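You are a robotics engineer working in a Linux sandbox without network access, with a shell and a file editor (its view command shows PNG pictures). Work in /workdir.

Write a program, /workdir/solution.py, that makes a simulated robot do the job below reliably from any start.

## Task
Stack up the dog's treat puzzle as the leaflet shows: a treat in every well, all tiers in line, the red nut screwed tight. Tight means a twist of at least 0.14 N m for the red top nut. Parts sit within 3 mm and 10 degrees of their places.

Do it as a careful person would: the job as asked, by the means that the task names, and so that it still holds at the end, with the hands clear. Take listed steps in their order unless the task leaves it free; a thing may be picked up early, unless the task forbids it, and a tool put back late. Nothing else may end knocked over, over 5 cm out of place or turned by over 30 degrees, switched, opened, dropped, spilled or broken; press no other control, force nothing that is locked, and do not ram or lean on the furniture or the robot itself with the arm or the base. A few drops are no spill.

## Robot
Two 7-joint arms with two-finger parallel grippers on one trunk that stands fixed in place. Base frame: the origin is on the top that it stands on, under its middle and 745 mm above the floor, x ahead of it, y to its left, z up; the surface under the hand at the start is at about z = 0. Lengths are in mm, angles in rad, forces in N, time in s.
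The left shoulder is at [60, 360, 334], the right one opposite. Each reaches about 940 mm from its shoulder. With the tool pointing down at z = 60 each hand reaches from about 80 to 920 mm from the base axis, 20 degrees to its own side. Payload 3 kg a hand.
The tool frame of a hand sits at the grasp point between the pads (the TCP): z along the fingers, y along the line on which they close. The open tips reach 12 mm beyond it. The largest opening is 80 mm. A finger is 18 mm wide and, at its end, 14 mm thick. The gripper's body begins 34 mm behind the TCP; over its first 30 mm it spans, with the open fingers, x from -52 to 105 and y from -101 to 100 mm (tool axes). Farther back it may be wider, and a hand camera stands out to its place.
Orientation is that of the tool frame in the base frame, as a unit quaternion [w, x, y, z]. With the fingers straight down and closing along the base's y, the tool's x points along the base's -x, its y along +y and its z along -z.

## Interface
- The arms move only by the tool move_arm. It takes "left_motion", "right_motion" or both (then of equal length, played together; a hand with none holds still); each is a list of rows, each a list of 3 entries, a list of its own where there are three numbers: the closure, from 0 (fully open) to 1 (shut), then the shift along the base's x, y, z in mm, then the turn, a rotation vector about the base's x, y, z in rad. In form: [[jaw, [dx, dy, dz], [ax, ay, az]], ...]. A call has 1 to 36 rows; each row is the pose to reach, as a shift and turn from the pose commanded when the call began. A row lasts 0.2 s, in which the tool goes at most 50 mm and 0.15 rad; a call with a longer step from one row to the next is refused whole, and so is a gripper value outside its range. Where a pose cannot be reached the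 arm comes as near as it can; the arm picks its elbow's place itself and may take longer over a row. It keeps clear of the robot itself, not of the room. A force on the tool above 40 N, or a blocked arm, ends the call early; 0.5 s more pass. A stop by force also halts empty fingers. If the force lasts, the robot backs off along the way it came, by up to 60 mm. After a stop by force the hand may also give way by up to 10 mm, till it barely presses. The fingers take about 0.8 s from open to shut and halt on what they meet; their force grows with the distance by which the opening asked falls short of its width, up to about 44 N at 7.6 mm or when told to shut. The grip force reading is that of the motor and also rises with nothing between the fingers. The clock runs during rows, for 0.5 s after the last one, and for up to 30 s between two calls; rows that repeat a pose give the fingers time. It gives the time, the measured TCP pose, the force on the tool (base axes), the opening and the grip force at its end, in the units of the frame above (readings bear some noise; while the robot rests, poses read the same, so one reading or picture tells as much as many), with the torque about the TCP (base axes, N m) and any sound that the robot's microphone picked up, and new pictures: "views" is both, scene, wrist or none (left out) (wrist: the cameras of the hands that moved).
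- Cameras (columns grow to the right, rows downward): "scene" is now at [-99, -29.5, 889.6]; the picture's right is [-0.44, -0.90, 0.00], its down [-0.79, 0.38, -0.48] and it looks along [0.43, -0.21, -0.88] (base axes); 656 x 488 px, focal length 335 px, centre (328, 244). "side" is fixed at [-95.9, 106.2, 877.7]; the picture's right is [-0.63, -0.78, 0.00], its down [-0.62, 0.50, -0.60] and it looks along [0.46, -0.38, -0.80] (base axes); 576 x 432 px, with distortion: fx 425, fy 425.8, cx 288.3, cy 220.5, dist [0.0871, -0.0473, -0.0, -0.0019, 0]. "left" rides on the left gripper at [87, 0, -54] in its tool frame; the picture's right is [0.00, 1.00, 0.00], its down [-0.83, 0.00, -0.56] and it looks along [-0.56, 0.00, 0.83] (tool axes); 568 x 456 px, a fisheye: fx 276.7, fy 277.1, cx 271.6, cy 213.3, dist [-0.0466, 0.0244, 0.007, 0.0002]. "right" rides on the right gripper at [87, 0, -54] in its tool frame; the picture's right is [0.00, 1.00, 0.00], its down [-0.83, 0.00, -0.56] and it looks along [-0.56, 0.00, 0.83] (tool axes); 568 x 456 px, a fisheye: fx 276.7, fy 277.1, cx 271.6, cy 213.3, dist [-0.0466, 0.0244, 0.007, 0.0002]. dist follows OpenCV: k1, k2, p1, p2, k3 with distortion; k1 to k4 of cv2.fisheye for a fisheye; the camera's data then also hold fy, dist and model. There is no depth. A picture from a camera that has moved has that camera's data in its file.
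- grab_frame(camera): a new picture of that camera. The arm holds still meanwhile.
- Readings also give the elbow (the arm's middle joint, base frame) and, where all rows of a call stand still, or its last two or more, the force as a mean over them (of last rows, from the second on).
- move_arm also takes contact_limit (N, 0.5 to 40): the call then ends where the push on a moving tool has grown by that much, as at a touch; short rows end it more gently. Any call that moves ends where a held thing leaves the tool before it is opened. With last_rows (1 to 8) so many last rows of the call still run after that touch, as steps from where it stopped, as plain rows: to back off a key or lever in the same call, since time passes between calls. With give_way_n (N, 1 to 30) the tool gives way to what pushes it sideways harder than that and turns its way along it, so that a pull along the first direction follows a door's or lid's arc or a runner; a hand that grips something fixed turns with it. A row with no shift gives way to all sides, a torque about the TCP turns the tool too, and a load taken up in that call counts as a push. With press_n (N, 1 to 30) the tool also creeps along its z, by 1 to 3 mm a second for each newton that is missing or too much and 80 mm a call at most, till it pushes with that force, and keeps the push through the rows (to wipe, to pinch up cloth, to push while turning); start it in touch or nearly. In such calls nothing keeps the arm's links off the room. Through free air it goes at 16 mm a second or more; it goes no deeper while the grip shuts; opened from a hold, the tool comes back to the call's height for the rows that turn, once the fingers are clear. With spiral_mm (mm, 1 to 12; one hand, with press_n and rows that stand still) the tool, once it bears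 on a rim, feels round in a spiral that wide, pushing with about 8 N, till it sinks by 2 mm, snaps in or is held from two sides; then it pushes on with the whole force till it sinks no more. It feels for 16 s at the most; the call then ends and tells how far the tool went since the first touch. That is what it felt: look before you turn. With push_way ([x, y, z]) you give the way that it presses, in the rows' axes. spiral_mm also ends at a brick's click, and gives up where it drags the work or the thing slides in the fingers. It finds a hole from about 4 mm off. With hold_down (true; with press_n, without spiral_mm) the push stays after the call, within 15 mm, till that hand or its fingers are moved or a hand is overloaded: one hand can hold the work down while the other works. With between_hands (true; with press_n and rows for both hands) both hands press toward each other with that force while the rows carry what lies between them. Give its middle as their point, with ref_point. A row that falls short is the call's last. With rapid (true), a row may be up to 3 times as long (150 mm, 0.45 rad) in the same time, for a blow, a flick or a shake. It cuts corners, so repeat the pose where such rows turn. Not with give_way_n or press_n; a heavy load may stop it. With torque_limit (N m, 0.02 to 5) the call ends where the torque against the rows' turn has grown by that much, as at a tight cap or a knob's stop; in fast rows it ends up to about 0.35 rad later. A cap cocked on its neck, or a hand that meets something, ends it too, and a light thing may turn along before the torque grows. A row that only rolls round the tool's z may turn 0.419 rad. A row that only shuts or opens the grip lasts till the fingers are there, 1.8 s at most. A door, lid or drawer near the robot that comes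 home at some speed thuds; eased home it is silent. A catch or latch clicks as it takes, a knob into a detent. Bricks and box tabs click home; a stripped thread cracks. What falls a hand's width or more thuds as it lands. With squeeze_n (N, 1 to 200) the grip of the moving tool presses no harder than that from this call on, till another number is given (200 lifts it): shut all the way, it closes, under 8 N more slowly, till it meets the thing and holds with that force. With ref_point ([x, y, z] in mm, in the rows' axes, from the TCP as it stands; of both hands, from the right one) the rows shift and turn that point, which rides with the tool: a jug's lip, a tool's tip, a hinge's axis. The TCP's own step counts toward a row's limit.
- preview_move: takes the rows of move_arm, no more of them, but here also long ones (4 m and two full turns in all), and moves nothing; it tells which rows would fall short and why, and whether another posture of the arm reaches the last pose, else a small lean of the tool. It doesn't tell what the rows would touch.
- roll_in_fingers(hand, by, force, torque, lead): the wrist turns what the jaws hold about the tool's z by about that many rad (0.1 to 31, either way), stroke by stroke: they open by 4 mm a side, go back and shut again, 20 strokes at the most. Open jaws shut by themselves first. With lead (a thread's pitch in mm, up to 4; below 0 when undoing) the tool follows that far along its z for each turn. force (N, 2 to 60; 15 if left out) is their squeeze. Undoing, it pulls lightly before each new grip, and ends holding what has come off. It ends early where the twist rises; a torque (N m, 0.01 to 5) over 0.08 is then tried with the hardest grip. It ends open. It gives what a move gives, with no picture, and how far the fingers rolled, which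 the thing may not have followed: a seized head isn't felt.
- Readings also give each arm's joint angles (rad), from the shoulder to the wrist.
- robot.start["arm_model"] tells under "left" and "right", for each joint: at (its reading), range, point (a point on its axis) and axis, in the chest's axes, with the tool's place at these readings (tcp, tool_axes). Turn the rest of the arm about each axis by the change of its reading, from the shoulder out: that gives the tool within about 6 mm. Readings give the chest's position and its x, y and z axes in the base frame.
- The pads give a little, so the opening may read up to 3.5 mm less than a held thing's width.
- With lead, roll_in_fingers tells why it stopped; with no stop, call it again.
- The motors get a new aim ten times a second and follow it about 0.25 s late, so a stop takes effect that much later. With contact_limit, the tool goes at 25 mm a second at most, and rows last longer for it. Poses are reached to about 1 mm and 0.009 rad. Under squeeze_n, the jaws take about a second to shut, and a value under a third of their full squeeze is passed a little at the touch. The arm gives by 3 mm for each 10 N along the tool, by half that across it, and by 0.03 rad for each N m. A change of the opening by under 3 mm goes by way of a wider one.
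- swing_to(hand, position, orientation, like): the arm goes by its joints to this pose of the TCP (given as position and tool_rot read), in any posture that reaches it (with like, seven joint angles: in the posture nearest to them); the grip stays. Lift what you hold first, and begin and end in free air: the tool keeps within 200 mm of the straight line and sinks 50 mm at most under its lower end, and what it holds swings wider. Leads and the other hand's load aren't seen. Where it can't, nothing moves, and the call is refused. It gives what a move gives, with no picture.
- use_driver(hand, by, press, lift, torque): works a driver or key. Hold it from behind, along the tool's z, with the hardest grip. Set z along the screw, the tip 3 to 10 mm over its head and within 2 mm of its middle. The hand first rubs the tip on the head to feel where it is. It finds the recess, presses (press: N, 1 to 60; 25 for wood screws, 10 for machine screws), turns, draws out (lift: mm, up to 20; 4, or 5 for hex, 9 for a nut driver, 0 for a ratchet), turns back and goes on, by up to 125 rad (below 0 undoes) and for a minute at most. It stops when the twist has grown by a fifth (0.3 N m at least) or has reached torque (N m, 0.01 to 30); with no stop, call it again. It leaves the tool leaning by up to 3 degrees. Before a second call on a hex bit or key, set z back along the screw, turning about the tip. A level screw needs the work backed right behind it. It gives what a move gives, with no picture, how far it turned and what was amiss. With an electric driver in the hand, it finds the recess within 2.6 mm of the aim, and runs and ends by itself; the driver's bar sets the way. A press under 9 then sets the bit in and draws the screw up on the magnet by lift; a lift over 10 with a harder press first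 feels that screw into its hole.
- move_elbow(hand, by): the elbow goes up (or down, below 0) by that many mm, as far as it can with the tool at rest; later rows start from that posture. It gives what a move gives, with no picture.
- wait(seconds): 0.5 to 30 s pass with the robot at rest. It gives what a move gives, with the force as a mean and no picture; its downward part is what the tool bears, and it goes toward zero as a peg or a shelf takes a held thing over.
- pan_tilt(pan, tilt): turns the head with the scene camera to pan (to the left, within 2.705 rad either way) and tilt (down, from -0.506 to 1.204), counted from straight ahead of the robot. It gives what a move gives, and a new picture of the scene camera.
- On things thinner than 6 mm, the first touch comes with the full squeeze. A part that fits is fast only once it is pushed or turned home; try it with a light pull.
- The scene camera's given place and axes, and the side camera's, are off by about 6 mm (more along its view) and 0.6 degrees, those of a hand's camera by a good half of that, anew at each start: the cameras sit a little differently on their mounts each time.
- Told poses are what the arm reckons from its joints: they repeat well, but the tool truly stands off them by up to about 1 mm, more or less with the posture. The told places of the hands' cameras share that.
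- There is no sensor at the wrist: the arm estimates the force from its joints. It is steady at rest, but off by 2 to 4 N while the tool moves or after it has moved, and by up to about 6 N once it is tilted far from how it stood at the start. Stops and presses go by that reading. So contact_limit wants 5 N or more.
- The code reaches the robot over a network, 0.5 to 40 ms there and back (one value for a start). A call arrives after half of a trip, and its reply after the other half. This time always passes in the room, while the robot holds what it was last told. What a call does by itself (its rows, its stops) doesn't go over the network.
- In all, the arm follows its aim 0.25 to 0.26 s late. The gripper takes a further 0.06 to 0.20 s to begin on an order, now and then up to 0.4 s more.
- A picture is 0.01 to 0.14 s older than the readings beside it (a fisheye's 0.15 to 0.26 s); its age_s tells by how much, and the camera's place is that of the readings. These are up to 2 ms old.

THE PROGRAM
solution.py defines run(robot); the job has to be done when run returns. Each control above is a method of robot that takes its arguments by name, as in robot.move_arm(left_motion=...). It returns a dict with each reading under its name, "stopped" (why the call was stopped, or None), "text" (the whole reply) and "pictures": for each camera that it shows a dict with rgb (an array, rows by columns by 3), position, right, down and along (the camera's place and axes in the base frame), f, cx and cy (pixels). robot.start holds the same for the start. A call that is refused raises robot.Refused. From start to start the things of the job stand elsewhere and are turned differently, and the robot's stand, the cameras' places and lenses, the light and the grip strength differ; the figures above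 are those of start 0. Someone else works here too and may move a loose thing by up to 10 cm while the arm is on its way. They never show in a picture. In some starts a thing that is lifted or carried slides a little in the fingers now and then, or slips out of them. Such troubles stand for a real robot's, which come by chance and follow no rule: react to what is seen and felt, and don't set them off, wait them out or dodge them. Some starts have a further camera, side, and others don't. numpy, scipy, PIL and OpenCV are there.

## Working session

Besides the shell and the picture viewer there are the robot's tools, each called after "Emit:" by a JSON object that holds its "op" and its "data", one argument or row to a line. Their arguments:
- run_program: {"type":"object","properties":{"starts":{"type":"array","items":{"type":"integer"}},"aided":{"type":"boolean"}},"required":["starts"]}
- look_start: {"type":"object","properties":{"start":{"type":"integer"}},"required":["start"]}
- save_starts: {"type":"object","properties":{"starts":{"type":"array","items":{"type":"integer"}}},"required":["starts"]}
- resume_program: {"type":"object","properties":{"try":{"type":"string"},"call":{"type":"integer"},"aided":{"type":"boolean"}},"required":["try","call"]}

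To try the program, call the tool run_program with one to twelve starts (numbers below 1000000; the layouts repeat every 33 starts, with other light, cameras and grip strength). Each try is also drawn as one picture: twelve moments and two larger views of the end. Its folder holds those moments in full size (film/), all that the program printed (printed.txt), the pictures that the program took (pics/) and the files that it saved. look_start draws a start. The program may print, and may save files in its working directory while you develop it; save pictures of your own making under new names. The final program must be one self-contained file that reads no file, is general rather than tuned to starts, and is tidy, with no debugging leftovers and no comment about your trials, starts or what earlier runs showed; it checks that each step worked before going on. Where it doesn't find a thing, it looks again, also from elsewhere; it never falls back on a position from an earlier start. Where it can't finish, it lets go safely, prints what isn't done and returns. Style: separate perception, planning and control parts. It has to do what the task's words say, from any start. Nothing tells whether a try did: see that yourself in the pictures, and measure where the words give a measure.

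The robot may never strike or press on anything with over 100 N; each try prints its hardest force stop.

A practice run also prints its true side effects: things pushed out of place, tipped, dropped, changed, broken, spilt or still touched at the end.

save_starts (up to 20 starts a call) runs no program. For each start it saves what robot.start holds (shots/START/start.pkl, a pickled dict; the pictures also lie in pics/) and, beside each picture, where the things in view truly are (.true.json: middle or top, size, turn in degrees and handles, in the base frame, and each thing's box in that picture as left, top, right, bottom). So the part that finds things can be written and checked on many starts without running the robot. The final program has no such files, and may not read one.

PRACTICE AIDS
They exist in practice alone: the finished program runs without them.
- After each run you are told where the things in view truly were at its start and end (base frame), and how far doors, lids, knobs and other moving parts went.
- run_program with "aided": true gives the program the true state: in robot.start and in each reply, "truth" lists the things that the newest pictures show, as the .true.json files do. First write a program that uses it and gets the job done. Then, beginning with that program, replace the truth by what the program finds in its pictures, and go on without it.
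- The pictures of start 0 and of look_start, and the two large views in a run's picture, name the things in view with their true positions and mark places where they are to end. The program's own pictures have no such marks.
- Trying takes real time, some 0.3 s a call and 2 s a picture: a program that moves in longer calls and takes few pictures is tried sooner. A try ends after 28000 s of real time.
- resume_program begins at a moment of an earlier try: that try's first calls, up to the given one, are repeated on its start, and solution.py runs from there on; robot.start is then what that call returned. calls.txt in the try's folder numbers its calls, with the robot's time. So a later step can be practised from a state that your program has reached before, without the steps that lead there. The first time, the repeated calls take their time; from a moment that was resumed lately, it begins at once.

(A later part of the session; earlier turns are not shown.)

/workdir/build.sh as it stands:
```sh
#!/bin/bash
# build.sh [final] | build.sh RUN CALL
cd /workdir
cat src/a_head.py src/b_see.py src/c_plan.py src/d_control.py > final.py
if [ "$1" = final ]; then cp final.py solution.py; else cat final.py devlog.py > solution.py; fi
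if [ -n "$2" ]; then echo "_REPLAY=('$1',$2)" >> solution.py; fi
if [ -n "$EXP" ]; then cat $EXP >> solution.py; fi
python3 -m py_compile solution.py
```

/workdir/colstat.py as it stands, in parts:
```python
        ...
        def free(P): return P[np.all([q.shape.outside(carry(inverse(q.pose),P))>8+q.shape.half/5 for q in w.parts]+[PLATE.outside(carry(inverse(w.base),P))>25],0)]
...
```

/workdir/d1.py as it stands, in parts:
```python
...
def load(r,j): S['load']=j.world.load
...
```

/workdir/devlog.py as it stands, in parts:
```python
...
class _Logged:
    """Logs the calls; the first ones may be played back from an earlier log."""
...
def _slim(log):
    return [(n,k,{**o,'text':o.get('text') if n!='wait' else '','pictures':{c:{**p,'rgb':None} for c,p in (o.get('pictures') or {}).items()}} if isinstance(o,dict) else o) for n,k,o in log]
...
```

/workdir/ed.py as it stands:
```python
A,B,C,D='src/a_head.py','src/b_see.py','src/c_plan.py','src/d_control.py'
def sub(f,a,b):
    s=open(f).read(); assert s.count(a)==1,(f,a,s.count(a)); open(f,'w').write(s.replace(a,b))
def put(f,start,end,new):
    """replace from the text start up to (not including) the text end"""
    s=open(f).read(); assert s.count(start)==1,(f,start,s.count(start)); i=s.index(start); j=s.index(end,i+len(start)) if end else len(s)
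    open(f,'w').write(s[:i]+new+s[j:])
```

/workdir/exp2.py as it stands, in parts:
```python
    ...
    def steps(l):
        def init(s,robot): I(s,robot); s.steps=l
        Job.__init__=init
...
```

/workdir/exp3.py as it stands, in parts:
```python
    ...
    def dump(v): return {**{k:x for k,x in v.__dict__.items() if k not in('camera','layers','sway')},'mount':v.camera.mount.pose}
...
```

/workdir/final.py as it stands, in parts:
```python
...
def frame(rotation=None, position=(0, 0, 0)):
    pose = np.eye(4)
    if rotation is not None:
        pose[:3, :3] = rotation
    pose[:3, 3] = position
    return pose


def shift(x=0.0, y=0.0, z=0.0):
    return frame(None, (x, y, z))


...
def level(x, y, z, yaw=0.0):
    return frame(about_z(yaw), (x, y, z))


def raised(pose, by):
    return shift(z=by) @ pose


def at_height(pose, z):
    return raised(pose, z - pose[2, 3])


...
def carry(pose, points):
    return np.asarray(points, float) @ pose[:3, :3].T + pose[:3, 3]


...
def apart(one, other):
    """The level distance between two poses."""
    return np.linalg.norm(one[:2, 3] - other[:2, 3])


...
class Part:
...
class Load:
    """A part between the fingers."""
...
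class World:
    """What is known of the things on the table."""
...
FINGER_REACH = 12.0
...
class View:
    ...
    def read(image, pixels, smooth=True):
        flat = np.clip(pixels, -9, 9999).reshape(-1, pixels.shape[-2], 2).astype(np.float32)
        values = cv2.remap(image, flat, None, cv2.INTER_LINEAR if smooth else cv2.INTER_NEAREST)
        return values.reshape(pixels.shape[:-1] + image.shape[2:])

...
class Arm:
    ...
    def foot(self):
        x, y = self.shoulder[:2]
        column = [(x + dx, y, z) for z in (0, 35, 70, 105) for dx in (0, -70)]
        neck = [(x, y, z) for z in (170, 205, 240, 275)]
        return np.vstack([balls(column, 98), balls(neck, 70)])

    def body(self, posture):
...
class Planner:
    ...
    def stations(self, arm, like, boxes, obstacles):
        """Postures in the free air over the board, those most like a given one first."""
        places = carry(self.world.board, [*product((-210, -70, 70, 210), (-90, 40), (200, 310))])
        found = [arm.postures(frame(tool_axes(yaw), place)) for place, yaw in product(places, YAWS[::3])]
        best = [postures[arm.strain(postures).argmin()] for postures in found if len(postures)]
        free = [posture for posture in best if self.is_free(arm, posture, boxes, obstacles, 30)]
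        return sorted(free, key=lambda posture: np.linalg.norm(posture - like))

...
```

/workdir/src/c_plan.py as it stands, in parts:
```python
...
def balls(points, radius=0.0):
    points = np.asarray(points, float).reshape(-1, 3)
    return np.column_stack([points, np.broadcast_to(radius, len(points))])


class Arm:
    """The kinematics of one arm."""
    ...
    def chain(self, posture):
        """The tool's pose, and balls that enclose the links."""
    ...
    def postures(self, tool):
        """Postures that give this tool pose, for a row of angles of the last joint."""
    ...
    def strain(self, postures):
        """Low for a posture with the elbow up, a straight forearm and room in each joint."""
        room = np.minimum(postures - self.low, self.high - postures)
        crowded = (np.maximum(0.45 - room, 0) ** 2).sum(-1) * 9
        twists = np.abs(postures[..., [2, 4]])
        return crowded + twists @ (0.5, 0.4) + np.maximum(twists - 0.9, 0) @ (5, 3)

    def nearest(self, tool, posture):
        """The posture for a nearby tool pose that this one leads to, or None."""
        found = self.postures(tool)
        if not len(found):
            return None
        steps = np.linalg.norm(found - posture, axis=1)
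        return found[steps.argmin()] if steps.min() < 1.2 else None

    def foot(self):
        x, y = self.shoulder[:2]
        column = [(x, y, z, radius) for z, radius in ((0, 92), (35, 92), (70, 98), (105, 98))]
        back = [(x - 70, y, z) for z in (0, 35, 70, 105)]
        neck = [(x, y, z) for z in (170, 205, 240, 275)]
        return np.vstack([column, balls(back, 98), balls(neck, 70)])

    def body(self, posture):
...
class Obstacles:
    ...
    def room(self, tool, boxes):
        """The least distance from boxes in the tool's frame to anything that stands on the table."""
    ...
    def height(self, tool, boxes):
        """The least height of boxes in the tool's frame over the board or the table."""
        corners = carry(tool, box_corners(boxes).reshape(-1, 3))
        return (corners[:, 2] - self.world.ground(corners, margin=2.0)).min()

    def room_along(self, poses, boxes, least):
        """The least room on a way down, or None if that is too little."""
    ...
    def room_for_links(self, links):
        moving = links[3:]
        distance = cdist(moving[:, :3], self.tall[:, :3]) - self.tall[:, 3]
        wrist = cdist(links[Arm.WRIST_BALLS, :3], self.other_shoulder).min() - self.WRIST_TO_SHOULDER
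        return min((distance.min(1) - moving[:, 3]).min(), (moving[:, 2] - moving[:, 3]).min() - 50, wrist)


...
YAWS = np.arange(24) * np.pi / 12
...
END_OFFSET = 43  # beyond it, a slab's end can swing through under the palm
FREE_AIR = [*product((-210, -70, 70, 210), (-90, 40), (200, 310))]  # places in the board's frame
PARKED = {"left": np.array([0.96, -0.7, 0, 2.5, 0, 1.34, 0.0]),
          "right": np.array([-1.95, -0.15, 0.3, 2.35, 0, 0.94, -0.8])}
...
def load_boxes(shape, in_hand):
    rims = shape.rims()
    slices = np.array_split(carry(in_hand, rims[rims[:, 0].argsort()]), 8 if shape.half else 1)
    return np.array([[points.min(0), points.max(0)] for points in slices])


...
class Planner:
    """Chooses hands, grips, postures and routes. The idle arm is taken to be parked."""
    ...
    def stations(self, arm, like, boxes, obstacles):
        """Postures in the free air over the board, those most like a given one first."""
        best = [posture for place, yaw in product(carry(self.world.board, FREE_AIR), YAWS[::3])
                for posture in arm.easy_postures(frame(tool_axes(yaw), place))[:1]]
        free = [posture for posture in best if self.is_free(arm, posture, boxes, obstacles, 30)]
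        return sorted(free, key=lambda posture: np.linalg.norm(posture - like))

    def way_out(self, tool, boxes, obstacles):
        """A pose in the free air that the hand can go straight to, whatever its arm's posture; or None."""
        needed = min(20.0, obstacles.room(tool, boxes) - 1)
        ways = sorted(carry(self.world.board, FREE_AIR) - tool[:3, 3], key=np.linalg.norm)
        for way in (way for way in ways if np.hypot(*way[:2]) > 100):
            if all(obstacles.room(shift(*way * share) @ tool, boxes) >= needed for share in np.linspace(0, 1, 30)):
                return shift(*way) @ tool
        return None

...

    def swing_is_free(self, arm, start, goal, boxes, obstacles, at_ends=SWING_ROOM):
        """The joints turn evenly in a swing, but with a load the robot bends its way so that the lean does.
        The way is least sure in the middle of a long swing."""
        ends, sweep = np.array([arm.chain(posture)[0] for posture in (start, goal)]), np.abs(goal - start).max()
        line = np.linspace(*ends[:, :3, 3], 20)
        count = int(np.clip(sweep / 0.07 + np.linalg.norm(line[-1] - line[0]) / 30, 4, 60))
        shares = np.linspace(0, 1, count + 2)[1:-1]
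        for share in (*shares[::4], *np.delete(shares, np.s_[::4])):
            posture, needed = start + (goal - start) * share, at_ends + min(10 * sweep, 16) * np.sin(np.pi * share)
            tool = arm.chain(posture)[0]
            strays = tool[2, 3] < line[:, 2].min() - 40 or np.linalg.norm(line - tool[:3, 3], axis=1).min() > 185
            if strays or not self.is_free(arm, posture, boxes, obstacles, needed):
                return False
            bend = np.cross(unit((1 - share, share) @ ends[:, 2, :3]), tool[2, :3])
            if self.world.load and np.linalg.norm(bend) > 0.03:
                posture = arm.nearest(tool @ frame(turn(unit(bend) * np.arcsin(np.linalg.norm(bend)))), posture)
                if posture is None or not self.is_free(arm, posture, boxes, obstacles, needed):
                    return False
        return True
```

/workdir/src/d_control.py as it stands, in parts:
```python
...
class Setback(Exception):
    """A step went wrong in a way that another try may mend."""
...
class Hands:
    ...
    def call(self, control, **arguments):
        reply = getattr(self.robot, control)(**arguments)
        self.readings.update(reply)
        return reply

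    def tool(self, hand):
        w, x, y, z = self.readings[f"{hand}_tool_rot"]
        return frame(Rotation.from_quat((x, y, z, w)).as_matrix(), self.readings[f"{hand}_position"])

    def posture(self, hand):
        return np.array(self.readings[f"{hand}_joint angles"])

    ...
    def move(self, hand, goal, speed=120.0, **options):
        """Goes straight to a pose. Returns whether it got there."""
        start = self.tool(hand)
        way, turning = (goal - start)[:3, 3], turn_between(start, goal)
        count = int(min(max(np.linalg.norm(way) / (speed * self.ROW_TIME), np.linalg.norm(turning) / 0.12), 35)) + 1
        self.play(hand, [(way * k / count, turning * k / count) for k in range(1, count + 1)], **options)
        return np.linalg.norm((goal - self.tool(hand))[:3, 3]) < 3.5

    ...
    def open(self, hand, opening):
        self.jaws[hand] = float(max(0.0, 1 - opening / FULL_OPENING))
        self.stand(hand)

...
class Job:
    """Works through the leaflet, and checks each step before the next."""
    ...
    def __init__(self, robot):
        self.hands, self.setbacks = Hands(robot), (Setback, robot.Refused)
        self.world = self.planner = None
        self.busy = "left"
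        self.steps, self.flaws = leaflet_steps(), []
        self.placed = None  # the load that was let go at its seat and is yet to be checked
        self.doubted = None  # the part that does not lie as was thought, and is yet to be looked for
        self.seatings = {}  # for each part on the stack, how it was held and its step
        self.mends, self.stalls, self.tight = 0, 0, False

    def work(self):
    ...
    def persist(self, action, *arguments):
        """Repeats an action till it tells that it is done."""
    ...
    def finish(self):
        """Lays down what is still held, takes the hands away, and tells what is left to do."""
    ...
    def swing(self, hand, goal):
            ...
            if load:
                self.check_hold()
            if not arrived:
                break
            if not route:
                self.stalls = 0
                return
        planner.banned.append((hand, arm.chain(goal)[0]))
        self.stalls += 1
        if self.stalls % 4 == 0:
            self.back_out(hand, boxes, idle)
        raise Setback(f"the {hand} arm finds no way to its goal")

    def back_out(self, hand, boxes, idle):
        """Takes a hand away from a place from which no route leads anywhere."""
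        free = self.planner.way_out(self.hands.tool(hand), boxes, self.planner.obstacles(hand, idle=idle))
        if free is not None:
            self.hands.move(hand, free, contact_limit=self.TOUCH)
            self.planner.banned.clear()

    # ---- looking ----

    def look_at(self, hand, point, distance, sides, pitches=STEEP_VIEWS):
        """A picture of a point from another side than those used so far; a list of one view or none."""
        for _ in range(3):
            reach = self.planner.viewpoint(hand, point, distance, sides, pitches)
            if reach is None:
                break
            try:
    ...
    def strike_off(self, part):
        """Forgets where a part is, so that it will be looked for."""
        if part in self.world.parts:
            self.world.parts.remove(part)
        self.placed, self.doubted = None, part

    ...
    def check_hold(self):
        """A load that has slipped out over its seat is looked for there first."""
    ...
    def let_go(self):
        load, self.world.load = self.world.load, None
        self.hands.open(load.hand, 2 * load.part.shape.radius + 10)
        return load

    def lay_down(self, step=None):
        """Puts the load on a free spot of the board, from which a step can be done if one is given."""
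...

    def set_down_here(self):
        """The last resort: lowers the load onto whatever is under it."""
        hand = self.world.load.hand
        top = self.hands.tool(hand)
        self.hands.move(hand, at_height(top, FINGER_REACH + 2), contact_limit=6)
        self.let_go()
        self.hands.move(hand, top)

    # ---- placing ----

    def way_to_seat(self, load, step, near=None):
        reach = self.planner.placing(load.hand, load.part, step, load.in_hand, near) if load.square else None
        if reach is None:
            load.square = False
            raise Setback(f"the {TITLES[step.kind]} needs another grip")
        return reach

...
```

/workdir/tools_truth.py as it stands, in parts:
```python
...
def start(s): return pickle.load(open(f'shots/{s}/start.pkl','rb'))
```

```bash
cd /workdir; cat > e.py <<'EOF'
from ed import *
sub(C,'''        column = [(x, y, z, radius) for z, radius in ((0, 92), (35, 92), (70, 98), (105, 98))]
        back = [(x - 70, y, z) for z in (0, 35, 70, 105)]
        neck = [(x, y, z) for z in (170, 205, 240, 275)]
        return np.vstack([column, balls(back, 98), balls(neck, 70)])
''','''        column = [(x + dx, y, z) for z in (0, 35, 70, 105) for dx in (0, -70)]
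        neck = [(x, y, z) for z in (170, 205, 240, 275)]
        return np.vstack([balls(column, 98), balls(neck, 70)])
''')
EOF
python3 e.py; cat > exp7.py <<'EOF'

def run(robot):
    robot=_Logged(robot)
    try: probe(robot)
    finally: _pickle.dump(_slim(robot.log),open('log.pkl','wb'))
def probe(r):
    np.set_printoptions(precision=2,suppress=True,linewidth=200)
    job=Job(r); H=job.hands; y=np.radians(-45); job.world=W=World(level(400,-223,10,y),level(357,-265,10,y),level(561,-132,0,y))
    W.parts=[Part(k,level(357,-265,z,y),True) for k,z in (('teal',55),('orange',77))]+[Part('red',level(626,-344,21)),Part('yellow',level(661,-439,13,.6)),Part('treat',level(539,-191,17.5)),Part('treat',level(157,-228,7.5))]
    job.planner=P=Planner(r.start,W); H.jaws['left']=1.0; H.jaws['right']=.58
    G=frame(np.diag([1.,-1,-1]),(26.7,0,7.4)); W.load=Load('left',Part('purple',H.tool('left')@G),G,False); job.steps=job.steps[8:]
    if _FORCE:
        R=Planner.route; at=H.tool('left')
        Planner.route=lambda s,*a: None if apart(at,H.tool('left'))<20 else R(s,*a)
    def go():
        job.lay_down(job.steps[0]); return W.load is None
    job.persist(go)
    for n,k,o in r.log[1:]:
        if n in ('swing_to','move_arm') and isinstance(o,dict): print(n,np.array(o['left_position']),np.array(o['left_joint angles']),o['stopped'])
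_FORCE=False
EOF
EXP=exp7.py ./build.sh
```

```text
(no output)
```

Emit:
{"op": "resume_program", "data": {
  "try": "035_start113",
  "call": 385
}}

```text
start 113: the program crashed; ended at 667 s after 72 calls; force stops 0; side effects: tower purple is still touched; picture: runs/041_start113/film.png
truly, at the start (base frame, mm): teal puzzle tier middle [436.0, -502.0, 19.0], turned -145.0 degrees; orange puzzle tier middle [326.0, -29.0, 21.0], turned 1.0 degrees; purple puzzle tier middle [185.0, 15.0, 18.0], turned 49.0 degrees; yellow puzzle cover middle [661.0, -439.0, 13.0], turned 35.0 degrees; round dog treat middle [208.0, -270.0, 12.0], turned -47.0 degrees; round dog treat middle [549.0, -342.0, 18.0], turned -23.0 degrees; round dog treat middle [110.0, -78.0, 18.0], turned -55.0 degrees; round dog treat middle [539.0, -191.0, 18.0], turned 154.0 degrees; round dog treat middle [407.0, -168.0, 18.0], turned -153.0 degrees; round dog treat middle [514.0, -245.0, 18.0], turned 138.0 degrees; round dog treat middle [157.0, -228.0, 8.0], turned -41.0 degrees; round dog treat middle [426.0, -124.0, 18.0], turned -131.0 degrees; red top nut middle [626.0, -344.0, 21.0], turned -120.0 degrees; puzzle leaflet middle [629.0, -64.0, 133.0], turned -45.0 degrees; white toy board middle [400.0, -223.0, 5.0], turned -45.0 degrees; puzzle base middle [357.0, -265.0, 74.0], turned -45.0 degrees
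truly, at the end (base frame, mm): teal puzzle tier middle [357.0, -265.0, 55.0], turned 135.0 degrees; orange puzzle tier middle [357.0, -265.0, 77.0], turned 135.0 degrees; purple puzzle tier middle [295.0, -66.0, 202.0], turned 48.0 degrees; yellow puzzle cover middle [661.0, -439.0, 13.0], turned 35.0 degrees; round dog treat middle [394.0, -302.0, 78.0], turned -55.0 degrees; round dog treat middle [539.0, -191.0, 18.0], turned 154.0 degrees; round dog treat middle [157.0, -228.0, 8.0], turned -41.0 degrees; round dog treat middle [320.0, -227.0, 78.0], turned 50.0 degrees; red top nut middle [626.0, -344.0, 21.0], turned -120.0 degrees; puzzle base middle [357.0, -265.0, 74.0], turned -45.0 degrees; white toy board middle [400.0, -223.0, 5.0], turned -45.0 degrees; puzzle leaflet middle [629.0, -64.0, 133.0], turned -45.0 degrees
   !4 refused swing_to it found no way there; nothing moved
Trying again: the left arm finds no way to its goal
   !7 refused swing_to it found no way there; nothing moved
Trying again: the left arm finds no way to its goal
   !10 refused swing_to it found no way there; nothing moved
Trying again: the left arm finds no way to its goal
   !13 refused swing_to it found no way there; nothing moved
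Trying again: the left arm finds no way to its goal
Trying again: the left arm finds no way to its goal
Trying again: the left arm finds no way to its goal
Trying again: the left arm finds no way to its goal
Trying again: the left arm finds no way to its goal
Trying again: the left arm finds no way to its goal
Trying again: the left arm finds no way to its goal
Trying again: the left arm finds no way to its goal
Trying again: the left arm finds no way to its goal
Trying again: the left arm finds no way to its goal
Trying again: the left arm finds no way to its goal
Trying again: the left arm finds no way to its goal
Trying again: the left arm finds no way to its goal
Trying again: the left arm finds no way to its goal
Trying again: the left arm finds no way to its goal
Trying again: the left arm finds no way to its goal
Trying again: the left arm finds no way to its goal
Trying again: the left arm finds no way to its goal
Trying again: the left arm finds no way to its goal
Trying again: the left arm finds no way to its goal
Trying again: the left arm finds no way to its goal
Trying again: the left arm finds no way to its goal
Trying again: the left arm finds no way to its goal
Trying again: the left arm finds no way to its goal
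Trying again: the left arm finds no way to its goal
Trying again: the left arm finds no way to its goal
Trying again: the left arm finds no way to its goal
Traceback (most recent call last):
  File "solution.py", line 2495, in run
    try: probe(robot)
         ~~~~~^^^^^^^
  File "solution.py", line 2508, in probe
    job.persist(go)
    ~~~~~~~~~~~^^^^
  File "solution.py", line 1899, in persist
    raise DeadEnd("no try succeeded")
<run_path>.DeadEnd: no try succeeded
```

```bash
cd /workdir; cat > y11.py <<'EOF'
import sys,pickle,numpy as np
np.set_printoptions(precision=2,suppress=True,linewidth=200)
L=pickle.load(open(f'runs/{sys.argv[1]}/log.pkl','rb'))
for k,(n,a,o) in enumerate(L):
    if n in ('swing_to','move_arm','move_elbow','start'):
        if isinstance(o,dict): print(k,n,np.array(o['left_position']),np.array(o['left_joint angles']),o.get('stopped'),'to',np.array(a.get('like',[])), np.array(a['left_motion'][-1][1]) if 'left_motion' in a else '')
        else: print(k,n,o,np.array(a['position']),np.array(a['like']))
EOF
python3 y11.py 041_start113
```

```text
0 start [150.3  12.2 108.1] [ 2.52  0.49 -1.36  2.59 -2.02 -0.41  1.05] None to [] 
3 move_arm [150.2  81.8 108.6] [ 2.79  0.28 -1.7   2.79 -2.19 -0.23  1.05] None to [] [-0.32 69.59  0.19]
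4 swing_to ('refused', 'it found no way there; nothing moved') [279.79 -46.22 210.  ] [ 1.87 -0.09 -0.8   2.5  -0.1   0.71 -3.56]
7 swing_to ('refused', 'it found no way there; nothing moved') [279.79 -46.22 210.  ] [ 1.87 -0.09 -0.8   2.5  -0.1   0.71 -3.56]
10 swing_to ('refused', 'it found no way there; nothing moved') [279.79 -46.22 210.  ] [ 1.87 -0.09 -0.8   2.5  -0.1   0.71 -3.56]
13 swing_to ('refused', 'it found no way there; nothing moved') [279.79 -46.22 210.  ] [ 1.87 -0.09 -0.8   2.5  -0.1   0.71 -3.56]
14 move_arm [268.3 -34.2 201.1] [ 1.91  0.29 -0.9   2.14 -2.85 -0.57  1.68] None to [] [ 129.29 -127.82  101.3 ]
23 move_arm [259.1 -44.9 203.6] [ 1.95  0.3  -0.91  2.12 -2.85 -0.58  1.72] None to [] [ -80.13 -103.95    8.8 ]
32 move_arm [251.3 -54.4 205.2] [ 1.97  0.31 -0.91  2.11 -2.85 -0.57  1.75] None to [] [-71.33 -93.35   6.5 ]
41 move_arm [243.  -64.6 206.5] [ 2.    0.32 -0.91  2.1  -2.84 -0.57  1.76] None to [] [-63.43 -83.75   4.8 ]
50 move_arm [254.8 -70.9 208.3] [ 1.9   0.32 -0.83  2.06 -2.85 -0.57  1.75] None to [] [135.69 -80.62   3.5 ]
59 move_arm [266.4 -77.9 209.5] [ 1.85  0.34 -0.81  2.03 -2.82 -0.58  1.71] None to [] [124.09 -74.22   1.7 ]
68 move_arm [276.1 -83.7 210.3] [ 1.77  0.34 -0.74  2.   -2.85 -0.57  1.72] None to [] [112.29 -67.32   0.8 ]
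```

```bash
cd /workdir; python3 - <<'EOF'
s=open('exp7.py').read()
s=s.replace("    if _FORCE:","    o=H.call('move_elbow',hand='left',by=150); print(o['text'][:700]); print(P.arms['left'].strain(H.posture('left')))\n    job.TRIES=3\n    if _FORCE:")
open('exp8.py','w').write(s)
EOF
EXP=exp8.py ./build.sh
```

```text
(no output)
```

Emit:
{"op": "resume_program", "data": {
  "try": "035_start113",
  "call": 385
}}

```text
start 113: the program crashed; ended at 575 s after 7 calls; force stops 0; side effects: tower purple is still touched; picture: runs/042_start113/film.png
truly, at the start (base frame, mm): teal puzzle tier middle [436.0, -502.0, 19.0], turned -145.0 degrees; orange puzzle tier middle [326.0, -29.0, 21.0], turned 1.0 degrees; purple puzzle tier middle [185.0, 15.0, 18.0], turned 49.0 degrees; yellow puzzle cover middle [661.0, -439.0, 13.0], turned 35.0 degrees; round dog treat middle [208.0, -270.0, 12.0], turned -47.0 degrees; round dog treat middle [549.0, -342.0, 18.0], turned -23.0 degrees; round dog treat middle [110.0, -78.0, 18.0], turned -55.0 degrees; round dog treat middle [539.0, -191.0, 18.0], turned 154.0 degrees; round dog treat middle [407.0, -168.0, 18.0], turned -153.0 degrees; round dog treat middle [514.0, -245.0, 18.0], turned 138.0 degrees; round dog treat middle [157.0, -228.0, 8.0], turned -41.0 degrees; round dog treat middle [426.0, -124.0, 18.0], turned -131.0 degrees; red top nut middle [626.0, -344.0, 21.0], turned -120.0 degrees; puzzle leaflet middle [629.0, -64.0, 133.0], turned -45.0 degrees; white toy board middle [400.0, -223.0, 5.0], turned -45.0 degrees; puzzle base middle [357.0, -265.0, 74.0], turned -45.0 degrees
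truly, at the end (base frame, mm): teal puzzle tier middle [357.0, -265.0, 55.0], turned 135.0 degrees; orange puzzle tier middle [357.0, -265.0, 77.0], turned 135.0 degrees; purple puzzle tier middle [170.0, 30.0, 97.0], turned 48.0 degrees; yellow puzzle cover middle [661.0, -439.0, 13.0], turned 35.0 degrees; round dog treat middle [394.0, -302.0, 78.0], turned -55.0 degrees; round dog treat middle [539.0, -191.0, 18.0], turned 154.0 degrees; round dog treat middle [157.0, -228.0, 8.0], turned -41.0 degrees; round dog treat middle [320.0, -227.0, 78.0], turned 50.0 degrees; red top nut middle [626.0, -344.0, 21.0], turned -120.0 degrees; puzzle base middle [357.0, -265.0, 74.0], turned -45.0 degrees; white toy board middle [400.0, -223.0, 5.0], turned -45.0 degrees
clock: 565.2
left_position: [150.7, 12.1, 108.6]
left_tool_rot: [0.12, 0.903, 0.41, 0.047]
left_wrist_force: [0.9, 3.3, 0.7]
left_moment: [-0.11, 0.1, -0.09]
left_opening: 53.6
left_gripper_force: 27.7
left_joint angles: [2.477, 0.442, -1.307, 2.566, -2.142, -0.368, 1.171]
left_elbow: [-11.9, 201.8, 611.0]
left hand out of reach, approached as far as the arm can: row 1
right_position: [18.2, -839.4, 289.9]
right_tool_rot: [-0.022, 0.413, 0.911, -0.004]
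right_wrist_force: [-0.6, 0.4, -1.0]
right_moment: [-0.06, -0.08, -0.06]
right_opening: 33.8
right_gripper_force: 0.0
right_joint angles: [-1.855, -0.147, 0.206, 2.349, -0.019, 0.942, -0.789]
right_elbow: [67.1, -397.0, 658.0]
chest position: 
7.836178494799999
Trying again: the left arm finds no way to its goal
Trying again: the left arm finds no way to its goal
Trying again: the left arm finds no way to its goal
Traceback (most recent call last):
  File "solution.py", line 2495, in run
    try: probe(robot)
         ~~~~~^^^^^^^
  File "solution.py", line 2510, in probe
    job.persist(go)
    ~~~~~~~~~~~^^^^
  File "solution.py", line 1899, in persist
    raise DeadEnd("no try succeeded")
<run_path>.DeadEnd: no try succeeded
```

```bash
cd /workdir; cat > y12.py <<'EOF'
import sys,time,pickle,numpy as np
for f in ('src/a_head.py','src/c_plan.py','devworld.py','dbgplan.py'): exec(compile(open(f).read(),f,'exec'))
from tools_truth import truth,start
np.set_printoptions(precision=2,suppress=True,linewidth=200)
arm=Arm(start(14),'left'); q=np.array([2.51,0.48,-1.351,2.585,-2.049,-0.4,1.079]); tool=arm.chain(q)[0]
arm.slack=lambda p:np.ones(len(p))
Q=arm.postures(tool); Q=Q[(Q[:,1]>0)]
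Q=Q[np.argsort(Q[:,6])]
for p in Q[::3]:
    ok=np.minimum(p-arm.low,arm.high-p)
    print(p,'z%.0f'%arm.chain(p)[1][4:6,2].mean(),'' if ok.min()>0 else f'X{ok.argmin()+1}')
EOF
python3 y12.py | awk 'NR%2==1' | head -70
```

```text
[ 1.84  0.23 -0.36  2.45  2.83 -0.29 -3.65] z624 X7
[ 1.8   0.23 -0.31  2.45  2.78 -0.29 -3.59] z624 
[ 1.76  0.22 -0.25  2.46  2.73 -0.3  -3.53] z624 
[ 3.37  3.67 -1.35  2.47  0.46  3.94 -3.48] z69 X2
[ 1.67  0.22 -0.14  2.47  2.63 -0.3  -3.42] z625 
[ 3.33  3.75 -1.42  2.48  0.56  3.97 -3.36] z82 X2
[ 1.57  0.21 -0.01  2.49  2.53 -0.31 -3.3 ] z626 
[ 3.31  3.84 -1.48  2.5   0.67  4.02 -3.24] z97 X2
[ 1.45  0.21  0.13  2.51  2.42 -0.32 -3.19] z626 
[ 1.38  0.21  0.2   2.52  2.37 -0.33 -3.13] z627 
[ 1.31  0.21  0.29  2.53  2.32 -0.33 -3.07] z627 
[ 3.28  4.07 -1.57  2.54  0.88  4.16 -3.01] z146 X2
[ 1.15  0.22  0.46  2.55  2.21 -0.36 -2.96] z627 
[ 1.07  0.22  0.56  2.56  2.15 -0.37 -2.9 ] z627 
[ 0.97  0.23  0.66  2.58  2.09 -0.38 -2.84] z626 
[ 0.14  1.86  1.51  2.59  1.11  4.41 -2.78] z238 X6
[ 0.77  0.27  0.87  2.6   1.97 -0.43 -2.73] z624 
[ 0.67  0.31  0.98  2.62  1.9  -0.47 -2.67] z621 
[ 0.18  1.31  1.45  2.64  1.36  4.88 -2.58] z405 X6
[ 3.23  1.06 -1.43  2.82  1.64  0.8  -1.89] z479 X1
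[ 3.08  0.44 -1.37  2.84  1.3   0.22 -1.81] z613 X1
[ 3.39  1.88 -1.35  2.85  1.93  1.56 -1.75] z221 X1
[-2.85  2.06 -1.31  2.86  2.01  1.72 -1.69] z167 X2
[ 0.35  4.08  1.89  2.88  2.09  1.84 -1.63] z126 X2
[ 3.03  0.26 -1.37  2.89  0.98  0.07 -1.58] z635 X1
[ 0.49  3.86  2.04  2.9   2.24  2.03 -1.52] z72 X2
[ 0.56  3.78  2.13  2.91  2.32  2.1  -1.46] z55 X2
[ 0.65  3.72  2.23  2.92  2.4   2.16 -1.4 ] z41 X2
[ 0.75  3.66  2.34  2.93  2.47  2.21 -1.35] z31 X2
[-2.28  2.67 -0.68  2.94  2.55  2.25 -1.29] z24 X2
[-2.16  2.7  -0.54  2.95  2.63  2.28 -1.23] z18 X2
[-2.04  2.72 -0.4   2.95  2.71  2.31 -1.17] z15 X2
[-1.91  2.74 -0.25  2.96  2.78  2.33 -1.12] z12 X2
[-1.78  2.74 -0.1   2.96  2.86  2.35 -1.06] z11 X2
[ 1.49  3.54  3.19  2.97  2.94  2.36 -1.  ] z11 X2
[ 3.12  0.16 -1.67  2.97  0.12 -0.01 -0.94] z647 X1
[ 3.13  0.16 -1.7   2.97  0.04 -0.01 -0.89] z648 X1
[ 3.13  0.16 -1.73  2.97 -0.04 -0.01 -0.83] z648 X1
[ 3.13  0.15 -1.75  2.97 -0.12 -0.01 -0.77] z649 X1
[ 2.01  3.62 -2.46  2.97  3.35  2.36 -0.71] z24 X2
[ 2.08  3.66 -2.36  2.96 -2.86  2.34 -0.66] z30 X2
[ 2.15  3.69 -2.27  2.96 -2.78  2.33 -0.6 ] z37 X2
[ 3.12  0.13 -1.82  2.95 -0.44 -0.   -0.54] z650 X1
[-0.86  2.5   1.03  2.95 -2.62  2.28 -0.48] z55 X2
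[ 3.1   0.12 -1.85  2.94 -0.6   0.01 -0.43] z651 X1
[ 2.38  3.9  -1.97  2.93 -2.46  2.2  -0.37] z82 X2
[ 3.1   0.1  -1.88  2.92 -0.75  0.02 -0.31] z651 X1
[ 3.11  0.09 -1.9   2.91 -0.83  0.04 -0.25] z651 X1
[ 3.13  0.07 -1.94  2.9  -0.91  0.05 -0.2 ] z651 X1
[ 2.53  4.24 -1.77  2.89 -2.16  1.94 -0.14] z177 X2
[-2.72  0.02 -2.4   2.88 -1.06  0.09 -0.08] z651 
[-0.56  1.76  1.45  2.86 -2.    1.7  -0.02] z264 X2
[-0.5   0.1   1.63  2.84 -1.27  0.19  0.06] z649 
[-0.48  0.99  1.53  2.82 -1.71  1.02  0.15] z503 
[ 2.6   0.72 -1.47  2.64 -1.75  5.68  0.84] z566 X6
[ 2.66  1.83 -1.56  2.62 -1.27  4.69  0.93] z254 X6
[ 2.55  0.54 -1.4   2.61 -1.94 -0.45  0.98] z598 
[-0.49  4.17  1.54  2.59 -1.13  4.45  1.04] z173 X2
[ 2.5   0.47 -1.34  2.58 -2.07 -0.39  1.1 ] z607 
[-0.51  3.97  1.49  2.57 -1.01  4.29  1.16] z124 X2
[ 2.61  2.4  -1.68  2.56 -0.96  4.23  1.21] z107 X6
[ 2.59  2.48 -1.71  2.54 -0.9   4.18  1.27] z93 X6
[ 2.57  2.54 -1.74  2.53 -0.85  4.13  1.33] z81 X6
[ 2.54  2.6  -1.79  2.52 -0.79  4.09  1.39] z72 X6
[ 2.38  0.37 -1.16  2.51 -2.4  -0.32  1.44] z617 
[ 2.47  2.71 -1.88  2.5  -0.69  4.03  1.5 ] z58 X2
[ 2.34  0.35 -1.1   2.49 -2.51 -0.31  1.56] z618 
[ 2.37  2.8  -2.02  2.48 -0.58  3.98  1.62] z49 X2
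[-0.84  3.45  1.04  2.48 -0.53  3.96  1.67] z46 X2
[ 2.27  0.32 -1.    2.47 -2.66 -0.3   1.73] z619 
```

```bash
cd /workdir; cat > solution.py <<'EOF'
import numpy as np
from scipy.spatial.transform import Rotation
def run(robot):
    s=robot.start; print(s['left_position'],s['left_joint angles'])
    w,x,y,z=s['left_tool_rot']; Z=Rotation.from_quat((x,y,z,w)).as_matrix()[:,2]
    for sign in (-1,)*5+(1,)*5:
        o=robot.move_arm(left_motion=[[1.0,(sign*Z*17).tolist(),[0,0,0]]]); print(o['left_position'],o['left_joint angles'])
EOF
```

```text
(no output)
```

Emit:
{"op": "resume_program", "data": {
  "try": "035_start113",
  "call": 384
}}

```text
start 113: the program ran to its end; ended at 570 s after 10 calls; force stops 0; side effects: tower purple is still touched; picture: runs/043_start113/film.png
truly, at the start (base frame, mm): teal puzzle tier middle [436.0, -502.0, 19.0], turned -145.0 degrees; orange puzzle tier middle [326.0, -29.0, 21.0], turned 1.0 degrees; purple puzzle tier middle [185.0, 15.0, 18.0], turned 49.0 degrees; yellow puzzle cover middle [661.0, -439.0, 13.0], turned 35.0 degrees; round dog treat middle [208.0, -270.0, 12.0], turned -47.0 degrees; round dog treat middle [549.0, -342.0, 18.0], turned -23.0 degrees; round dog treat middle [110.0, -78.0, 18.0], turned -55.0 degrees; round dog treat middle [539.0, -191.0, 18.0], turned 154.0 degrees; round dog treat middle [407.0, -168.0, 18.0], turned -153.0 degrees; round dog treat middle [514.0, -245.0, 18.0], turned 138.0 degrees; round dog treat middle [157.0, -228.0, 8.0], turned -41.0 degrees; round dog treat middle [426.0, -124.0, 18.0], turned -131.0 degrees; red top nut middle [626.0, -344.0, 21.0], turned -120.0 degrees; puzzle leaflet middle [629.0, -64.0, 133.0], turned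 -45.0 degrees; white toy board middle [400.0, -223.0, 5.0], turned -45.0 degrees; puzzle base middle [357.0, -265.0, 74.0], turned -45.0 degrees
truly, at the end (base frame, mm): teal puzzle tier middle [357.0, -265.0, 55.0], turned 135.0 degrees; orange puzzle tier middle [357.0, -265.0, 77.0], turned 135.0 degrees; purple puzzle tier middle [186.0, 16.0, 18.0], turned 49.0 degrees; yellow puzzle cover middle [661.0, -439.0, 13.0], turned 35.0 degrees; round dog treat middle [319.0, -227.0, 34.0], turned -78.0 degrees; round dog treat middle [394.0, -302.0, 78.0], turned -55.0 degrees; round dog treat middle [395.0, -303.0, 56.0], turned 34.0 degrees; round dog treat middle [539.0, -191.0, 18.0], turned 154.0 degrees; round dog treat middle [395.0, -302.0, 34.0], turned -3.0 degrees; round dog treat middle [318.0, -227.0, 56.0], turned 39.0 degrees; round dog treat middle [157.0, -228.0, 8.0], turned -41.0 degrees; round dog treat middle [320.0, -227.0, 78.0], turned 50.0 degrees; red top nut middle [626.0, -344.0, 21.0], turned -120.0 degrees; white toy board middle [400.0, -223.0, 5.0], turned -45.0 degrees; puzzle base middle [357.0, -265.0, 74.0], turned -45.0 degrees; blue fountain dome middle [108.0, -185.0, -328.0], turned -45.0 degrees
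[166.8, -3.4, 26.3] [1.48, 0.408, -0.333, 2.501, -2.101, -0.031, 1.005]
[164.3, -0.6, 42.4] [1.621, 0.365, -0.483, 2.55, -1.983, -0.07, 0.888]
[160.8, 2.9, 58.8] [1.908, 0.354, -0.771, 2.604, -1.841, -0.145, 0.768]
[157.7, 5.5, 76.3] [2.231, 0.429, -1.087, 2.606, -1.861, -0.279, 0.843]
[154.3, 8.6, 91.6] [2.389, 0.469, -1.239, 2.595, -1.944, -0.353, 0.958]
[151.0, 11.1, 108.3] [2.517, 0.499, -1.363, 2.59, -2.012, -0.414, 1.045]
[155.1, 8.8, 92.3] [2.391, 0.466, -1.244, 2.597, -1.948, -0.353, 0.958]
[157.5, 5.7, 76.0] [2.234, 0.428, -1.091, 2.608, -1.859, -0.276, 0.841]
[160.9, 2.5, 59.9] [1.934, 0.353, -0.801, 2.62, -1.78, -0.15, 0.705]
[163.8, -0.4, 42.8] [1.609, 0.36, -0.471, 2.555, -1.977, -0.065, 0.88]
[167.3, -2.5, 26.5] [1.482, 0.405, -0.337, 2.51, -2.072, -0.03, 0.97]
```

```bash
cd /workdir; cat > e.py <<'EOF'
from ed import *
sub(C,'''FREE_AIR = [*product((-210, -70, 70, 210), (-90, 40), (200, 310))]  # places in the board's frame
''','')
sub(C,'''        best = [posture for place, yaw in product(carry(self.world.board, FREE_AIR), YAWS[::3])
''','''        places = carry(self.world.board, [*product((-210, -70, 70, 210), (-90, 40), (200, 310))])
        best = [posture for place, yaw in product(places, YAWS[::3])
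''')
put(C,'    def way_out(','    def swing_is_free(','''    def place_nearby(self, hand, posture, boxes, idle):
        """The nearest pose over a free place on the board that a level move leads to, or None."""
        arm, obstacles = self.arms[hand], self.obstacles(hand, idle=idle)
        tool = arm.chain(posture)[0]
        needed = min(10.0, obstacles.room(tool, boxes) - 1)
        places = carry(self.world.board, [*product(range(-240, 241, 30), range(-90, 91, 30), [0])])
        for way in sorted((places - tool[:3, 3]) * (1, 1, 0), key=np.linalg.norm):
            top = shift(*way) @ tool
            free_below = obstacles.room_along([top, raised(top, 2 - obstacles.height(top, boxes))], boxes, 10)
            if free_below and self.straight(arm, posture, way, boxes, obstacles, needed) is not None:
                return top
        return None

    @staticmethod
    def is_free(arm, posture, boxes, obstacles, needed, for_links=0.0):
        tool, links = arm.chain(posture)
        return (obstacles.height(tool, boxes) >= needed and obstacles.room(tool, boxes) >= needed
                and obstacles.room_for_links(links) >= for_links)

    def straight(self, arm, posture, way, boxes, obstacles, needed):
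        """The posture at the end of a straight move, or None if that is not free."""
        tool, links = arm.chain(posture)
        count, for_links = int(np.linalg.norm(way) / 25) + 1, min(0.0, obstacles.room_for_links(links) - 2)
        for k in range(1, count + 1):
            posture = arm.nearest(shift(*way * k / count) @ tool, posture)
            if posture is None or not self.is_free(arm, posture, boxes, obstacles, needed, for_links):
                return None
        return posture

''')
put(D,'        self.stalls += 1\n','    # ---- looking ----','''        self.stalls += 1
        if self.world.load and self.stalls > 2:
            self.set_down_nearby(planner.place_nearby(hand, hands.posture(hand), boxes, idle))
        raise Setback(f"the {hand} arm finds no way to its goal")

''')
put(D,'    def set_down_here(self):','    # ---- placing ----','''    def set_down_nearby(self, top):
        """Frees a hand that cannot swing with its load, if there is a pose to lower that from."""
        if top is not None and self.hands.move(self.world.load.hand, top):
            self.set_down_here()

    def set_down_here(self):
        """The last resort: lowers the load onto whatever is under it."""
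        load = self.world.load
        top = self.hands.tool(load.hand)
        self.hands.move(load.hand, at_height(top, FINGER_REACH + 2), contact_limit=6)
        load.part.pose = self.hands.tool(load.hand) @ self.let_go().in_hand
        self.strike_off(load.part)
        self.hands.move(load.hand, top)

''')
EOF
python3 e.py; sed -n '/    def swing(self, hand, goal)/,/---- looking/p' src/d_control.py; python3 - <<'EOF'
s=open('/workdir/exp7.py').read()
s=s.replace("""    def go():
        job.lay_down(job.steps[0]); return W.load is None
    job.persist(go)
""","""    job.TRIES=10
    try: job.persist(job.advance,job.steps[0]); job.finish()
    except DeadEnd as e: print(e)
""").replace("print(n,np.array(o['left_position']),np.array(o['left_joint angles']),o['stopped'])","print(n,np.array(o['left_position']).round(),np.array(o['left_joint angles']),str(o['stopped'] or '')[:30])").replace("in r.log[1:]","in r.log[1:32]")
open('/workdir/exp7.py','w').write(s)
EOF
EXP=exp7.py ./build.sh
```

```text
    def swing(self, hand, goal):
        hands, planner, load = self.hands, self.planner, self.world.load
        arm, idle, boxes = planner.arms[hand], hands.posture(other_hand(hand)), hand_boxes(hands.opening(hand))
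        if load and load.hand == hand:
            boxes = np.vstack([boxes, load_boxes(load.part.shape, load.in_hand)])
        obstacles, route, refused = planner.obstacles(hand, idle=idle, swinging=True), [], []
        for _ in range(12):
            start = hands.posture(hand)
            if not route or route[0][0] and not planner.swing_is_free(arm, start, route[0][1], boxes, obstacles, 10):
                route = planner.route(hand, start, goal, boxes, idle, refused)
            if route is None:
                break
            swinging, posture = route.pop(0)
            tool = arm.chain(posture)[0]
            try:
                arrived = hands.swing(hand, tool, posture) if swinging else hands.move(hand, tool, speed=180)
            except hands.robot.Refused:
                route, refused = [], refused + [(start, posture)]
                continue
            if load:
                self.check_hold()
            if not arrived:
                break
            if not route:
                self.stalls = 0
                return
        planner.banned.append((hand, arm.chain(goal)[0]))
        self.stalls += 1
        if self.world.load and self.stalls > 2:
            self.set_down_nearby(planner.place_nearby(hand, hands.posture(hand), boxes, idle))
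        raise Setback(f"the {hand} arm finds no way to its goal")

    # ---- looking ----
```

Emit:
{"op": "resume_program", "data": {
  "try": "035_start113",
  "call": 385
}}

```text
start 113: the program ran to its end; ended at 736 s after 86 calls; force stops 0; side effects: none; picture: runs/044_start113/film.png
truly, at the start (base frame, mm): teal puzzle tier middle [436.0, -502.0, 19.0], turned -145.0 degrees; orange puzzle tier middle [326.0, -29.0, 21.0], turned 1.0 degrees; purple puzzle tier middle [185.0, 15.0, 18.0], turned 49.0 degrees; yellow puzzle cover middle [661.0, -439.0, 13.0], turned 35.0 degrees; round dog treat middle [208.0, -270.0, 12.0], turned -47.0 degrees; round dog treat middle [549.0, -342.0, 18.0], turned -23.0 degrees; round dog treat middle [110.0, -78.0, 18.0], turned -55.0 degrees; round dog treat middle [539.0, -191.0, 18.0], turned 154.0 degrees; round dog treat middle [407.0, -168.0, 18.0], turned -153.0 degrees; round dog treat middle [514.0, -245.0, 18.0], turned 138.0 degrees; round dog treat middle [157.0, -228.0, 8.0], turned -41.0 degrees; round dog treat middle [426.0, -124.0, 18.0], turned -131.0 degrees; red top nut middle [626.0, -344.0, 21.0], turned -120.0 degrees; puzzle leaflet middle [629.0, -64.0, 133.0], turned -45.0 degrees; white toy board middle [400.0, -223.0, 5.0], turned -45.0 degrees; puzzle base middle [357.0, -265.0, 74.0], turned -45.0 degrees
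truly, at the end (base frame, mm): teal puzzle tier middle [358.0, -264.0, 55.0], turned 136.0 degrees; orange puzzle tier middle [358.0, -264.0, 77.0], turned 135.0 degrees; purple puzzle tier middle [359.0, -264.0, 99.0], turned -45.0 degrees; yellow puzzle cover middle [661.0, -439.0, 13.0], turned 35.0 degrees; round dog treat middle [395.0, -301.0, 78.0], turned -54.0 degrees; round dog treat middle [539.0, -191.0, 18.0], turned 154.0 degrees; round dog treat middle [157.0, -228.0, 8.0], turned -41.0 degrees; round dog treat middle [320.0, -227.0, 78.0], turned 51.0 degrees; red top nut middle [626.0, -344.0, 21.0], turned -120.0 degrees
   !4 refused swing_to it found no way there; nothing moved
Trying again: the left arm finds no way to its goal
   !7 refused swing_to it found no way there; nothing moved
Trying again: the left arm finds no way to its goal
   !10 refused swing_to it found no way there; nothing moved
Trying again: the left arm finds no way to its goal
Not done: the purple tier is not in its place; the treat is not in its place; the treat is not in its place; the yellow cover is not in its place; the red nut is not in its place
move_arm [150.  81. 109.] [ 2.79  0.28 -1.7   2.79 -2.18 -0.23  1.05] 
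move_arm [252. -32. 109.] [ 2.02  0.57 -1.09  2.32 -2.08 -0.5   0.97] 
move_arm [252. -32.  35.] [ 1.57  0.53 -0.62  2.39 -1.76 -0.23  0.56] stopped in row 4 (left hand): 
move_arm [252. -32.  35.] [ 1.57  0.53 -0.62  2.39 -1.76 -0.23  0.56] 
move_arm [252. -33. 109.] [ 2.    0.56 -1.07  2.31 -2.11 -0.48  0.99] 
swing_to [297. -43. 177.] [ 0.99  0.32  0.06  2.02 -0.02  1.39  0.01] 
swing_to [290. -45. 128.] [ 0.99  0.4   0.07  2.05 -0.02  1.29  0.02] 
swing_to [291. -21. 133.] [ 0.87  0.08  0.15  2.58 -0.02  0.48 -2.63] 
swing_to [247. -20. 133.] [ 1.01  0.03  0.1   2.65 -0.01  0.46  1.65] 
swing_to [238. -33. 115.] [ 1.17  0.09 -0.03  2.67 -0.1   0.31 -1.06] 
move_arm [238. -33. 115.] [ 1.17  0.09 -0.03  2.67 -0.1   0.31 -1.06] 
move_arm [237. -34. 115.] [ 1.18  0.09 -0.03  2.67 -0.13  0.31 -1.04]
```

```bash
cd /workdir; cat > e.py <<'EOF'
from ed import *
sub(D,'''        if load and load.hand == hand:
            boxes = np.vstack([boxes, load_boxes(load.part.shape, load.in_hand)])
''','''        loaded = load is not None and load.hand == hand
        if loaded:
            boxes = np.vstack([boxes, load_boxes(load.part.shape, load.in_hand)])
''')
sub(D,'''            if load:
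                self.check_hold()
''','''            if loaded:
                self.check_hold()
''')
sub(D,"        if self.world.load and self.stalls > 2:","        if loaded and self.stalls > 2:")
sub(D,'''        self.mends, self.stalls, self.tight = 0, 0, False
''','''        self.stalls = 0  # swings in a row that did not get to their goal
        self.mends, self.tight = 0, False
''')
EOF
python3 e.py; ./build.sh final; awk 'length>120{print FILENAME": "FNR}' solution.py; diff -r src_035 src | grep -c '^[<>]'; rm -rf src_045; cp -r src src_045
```

```text
92
```

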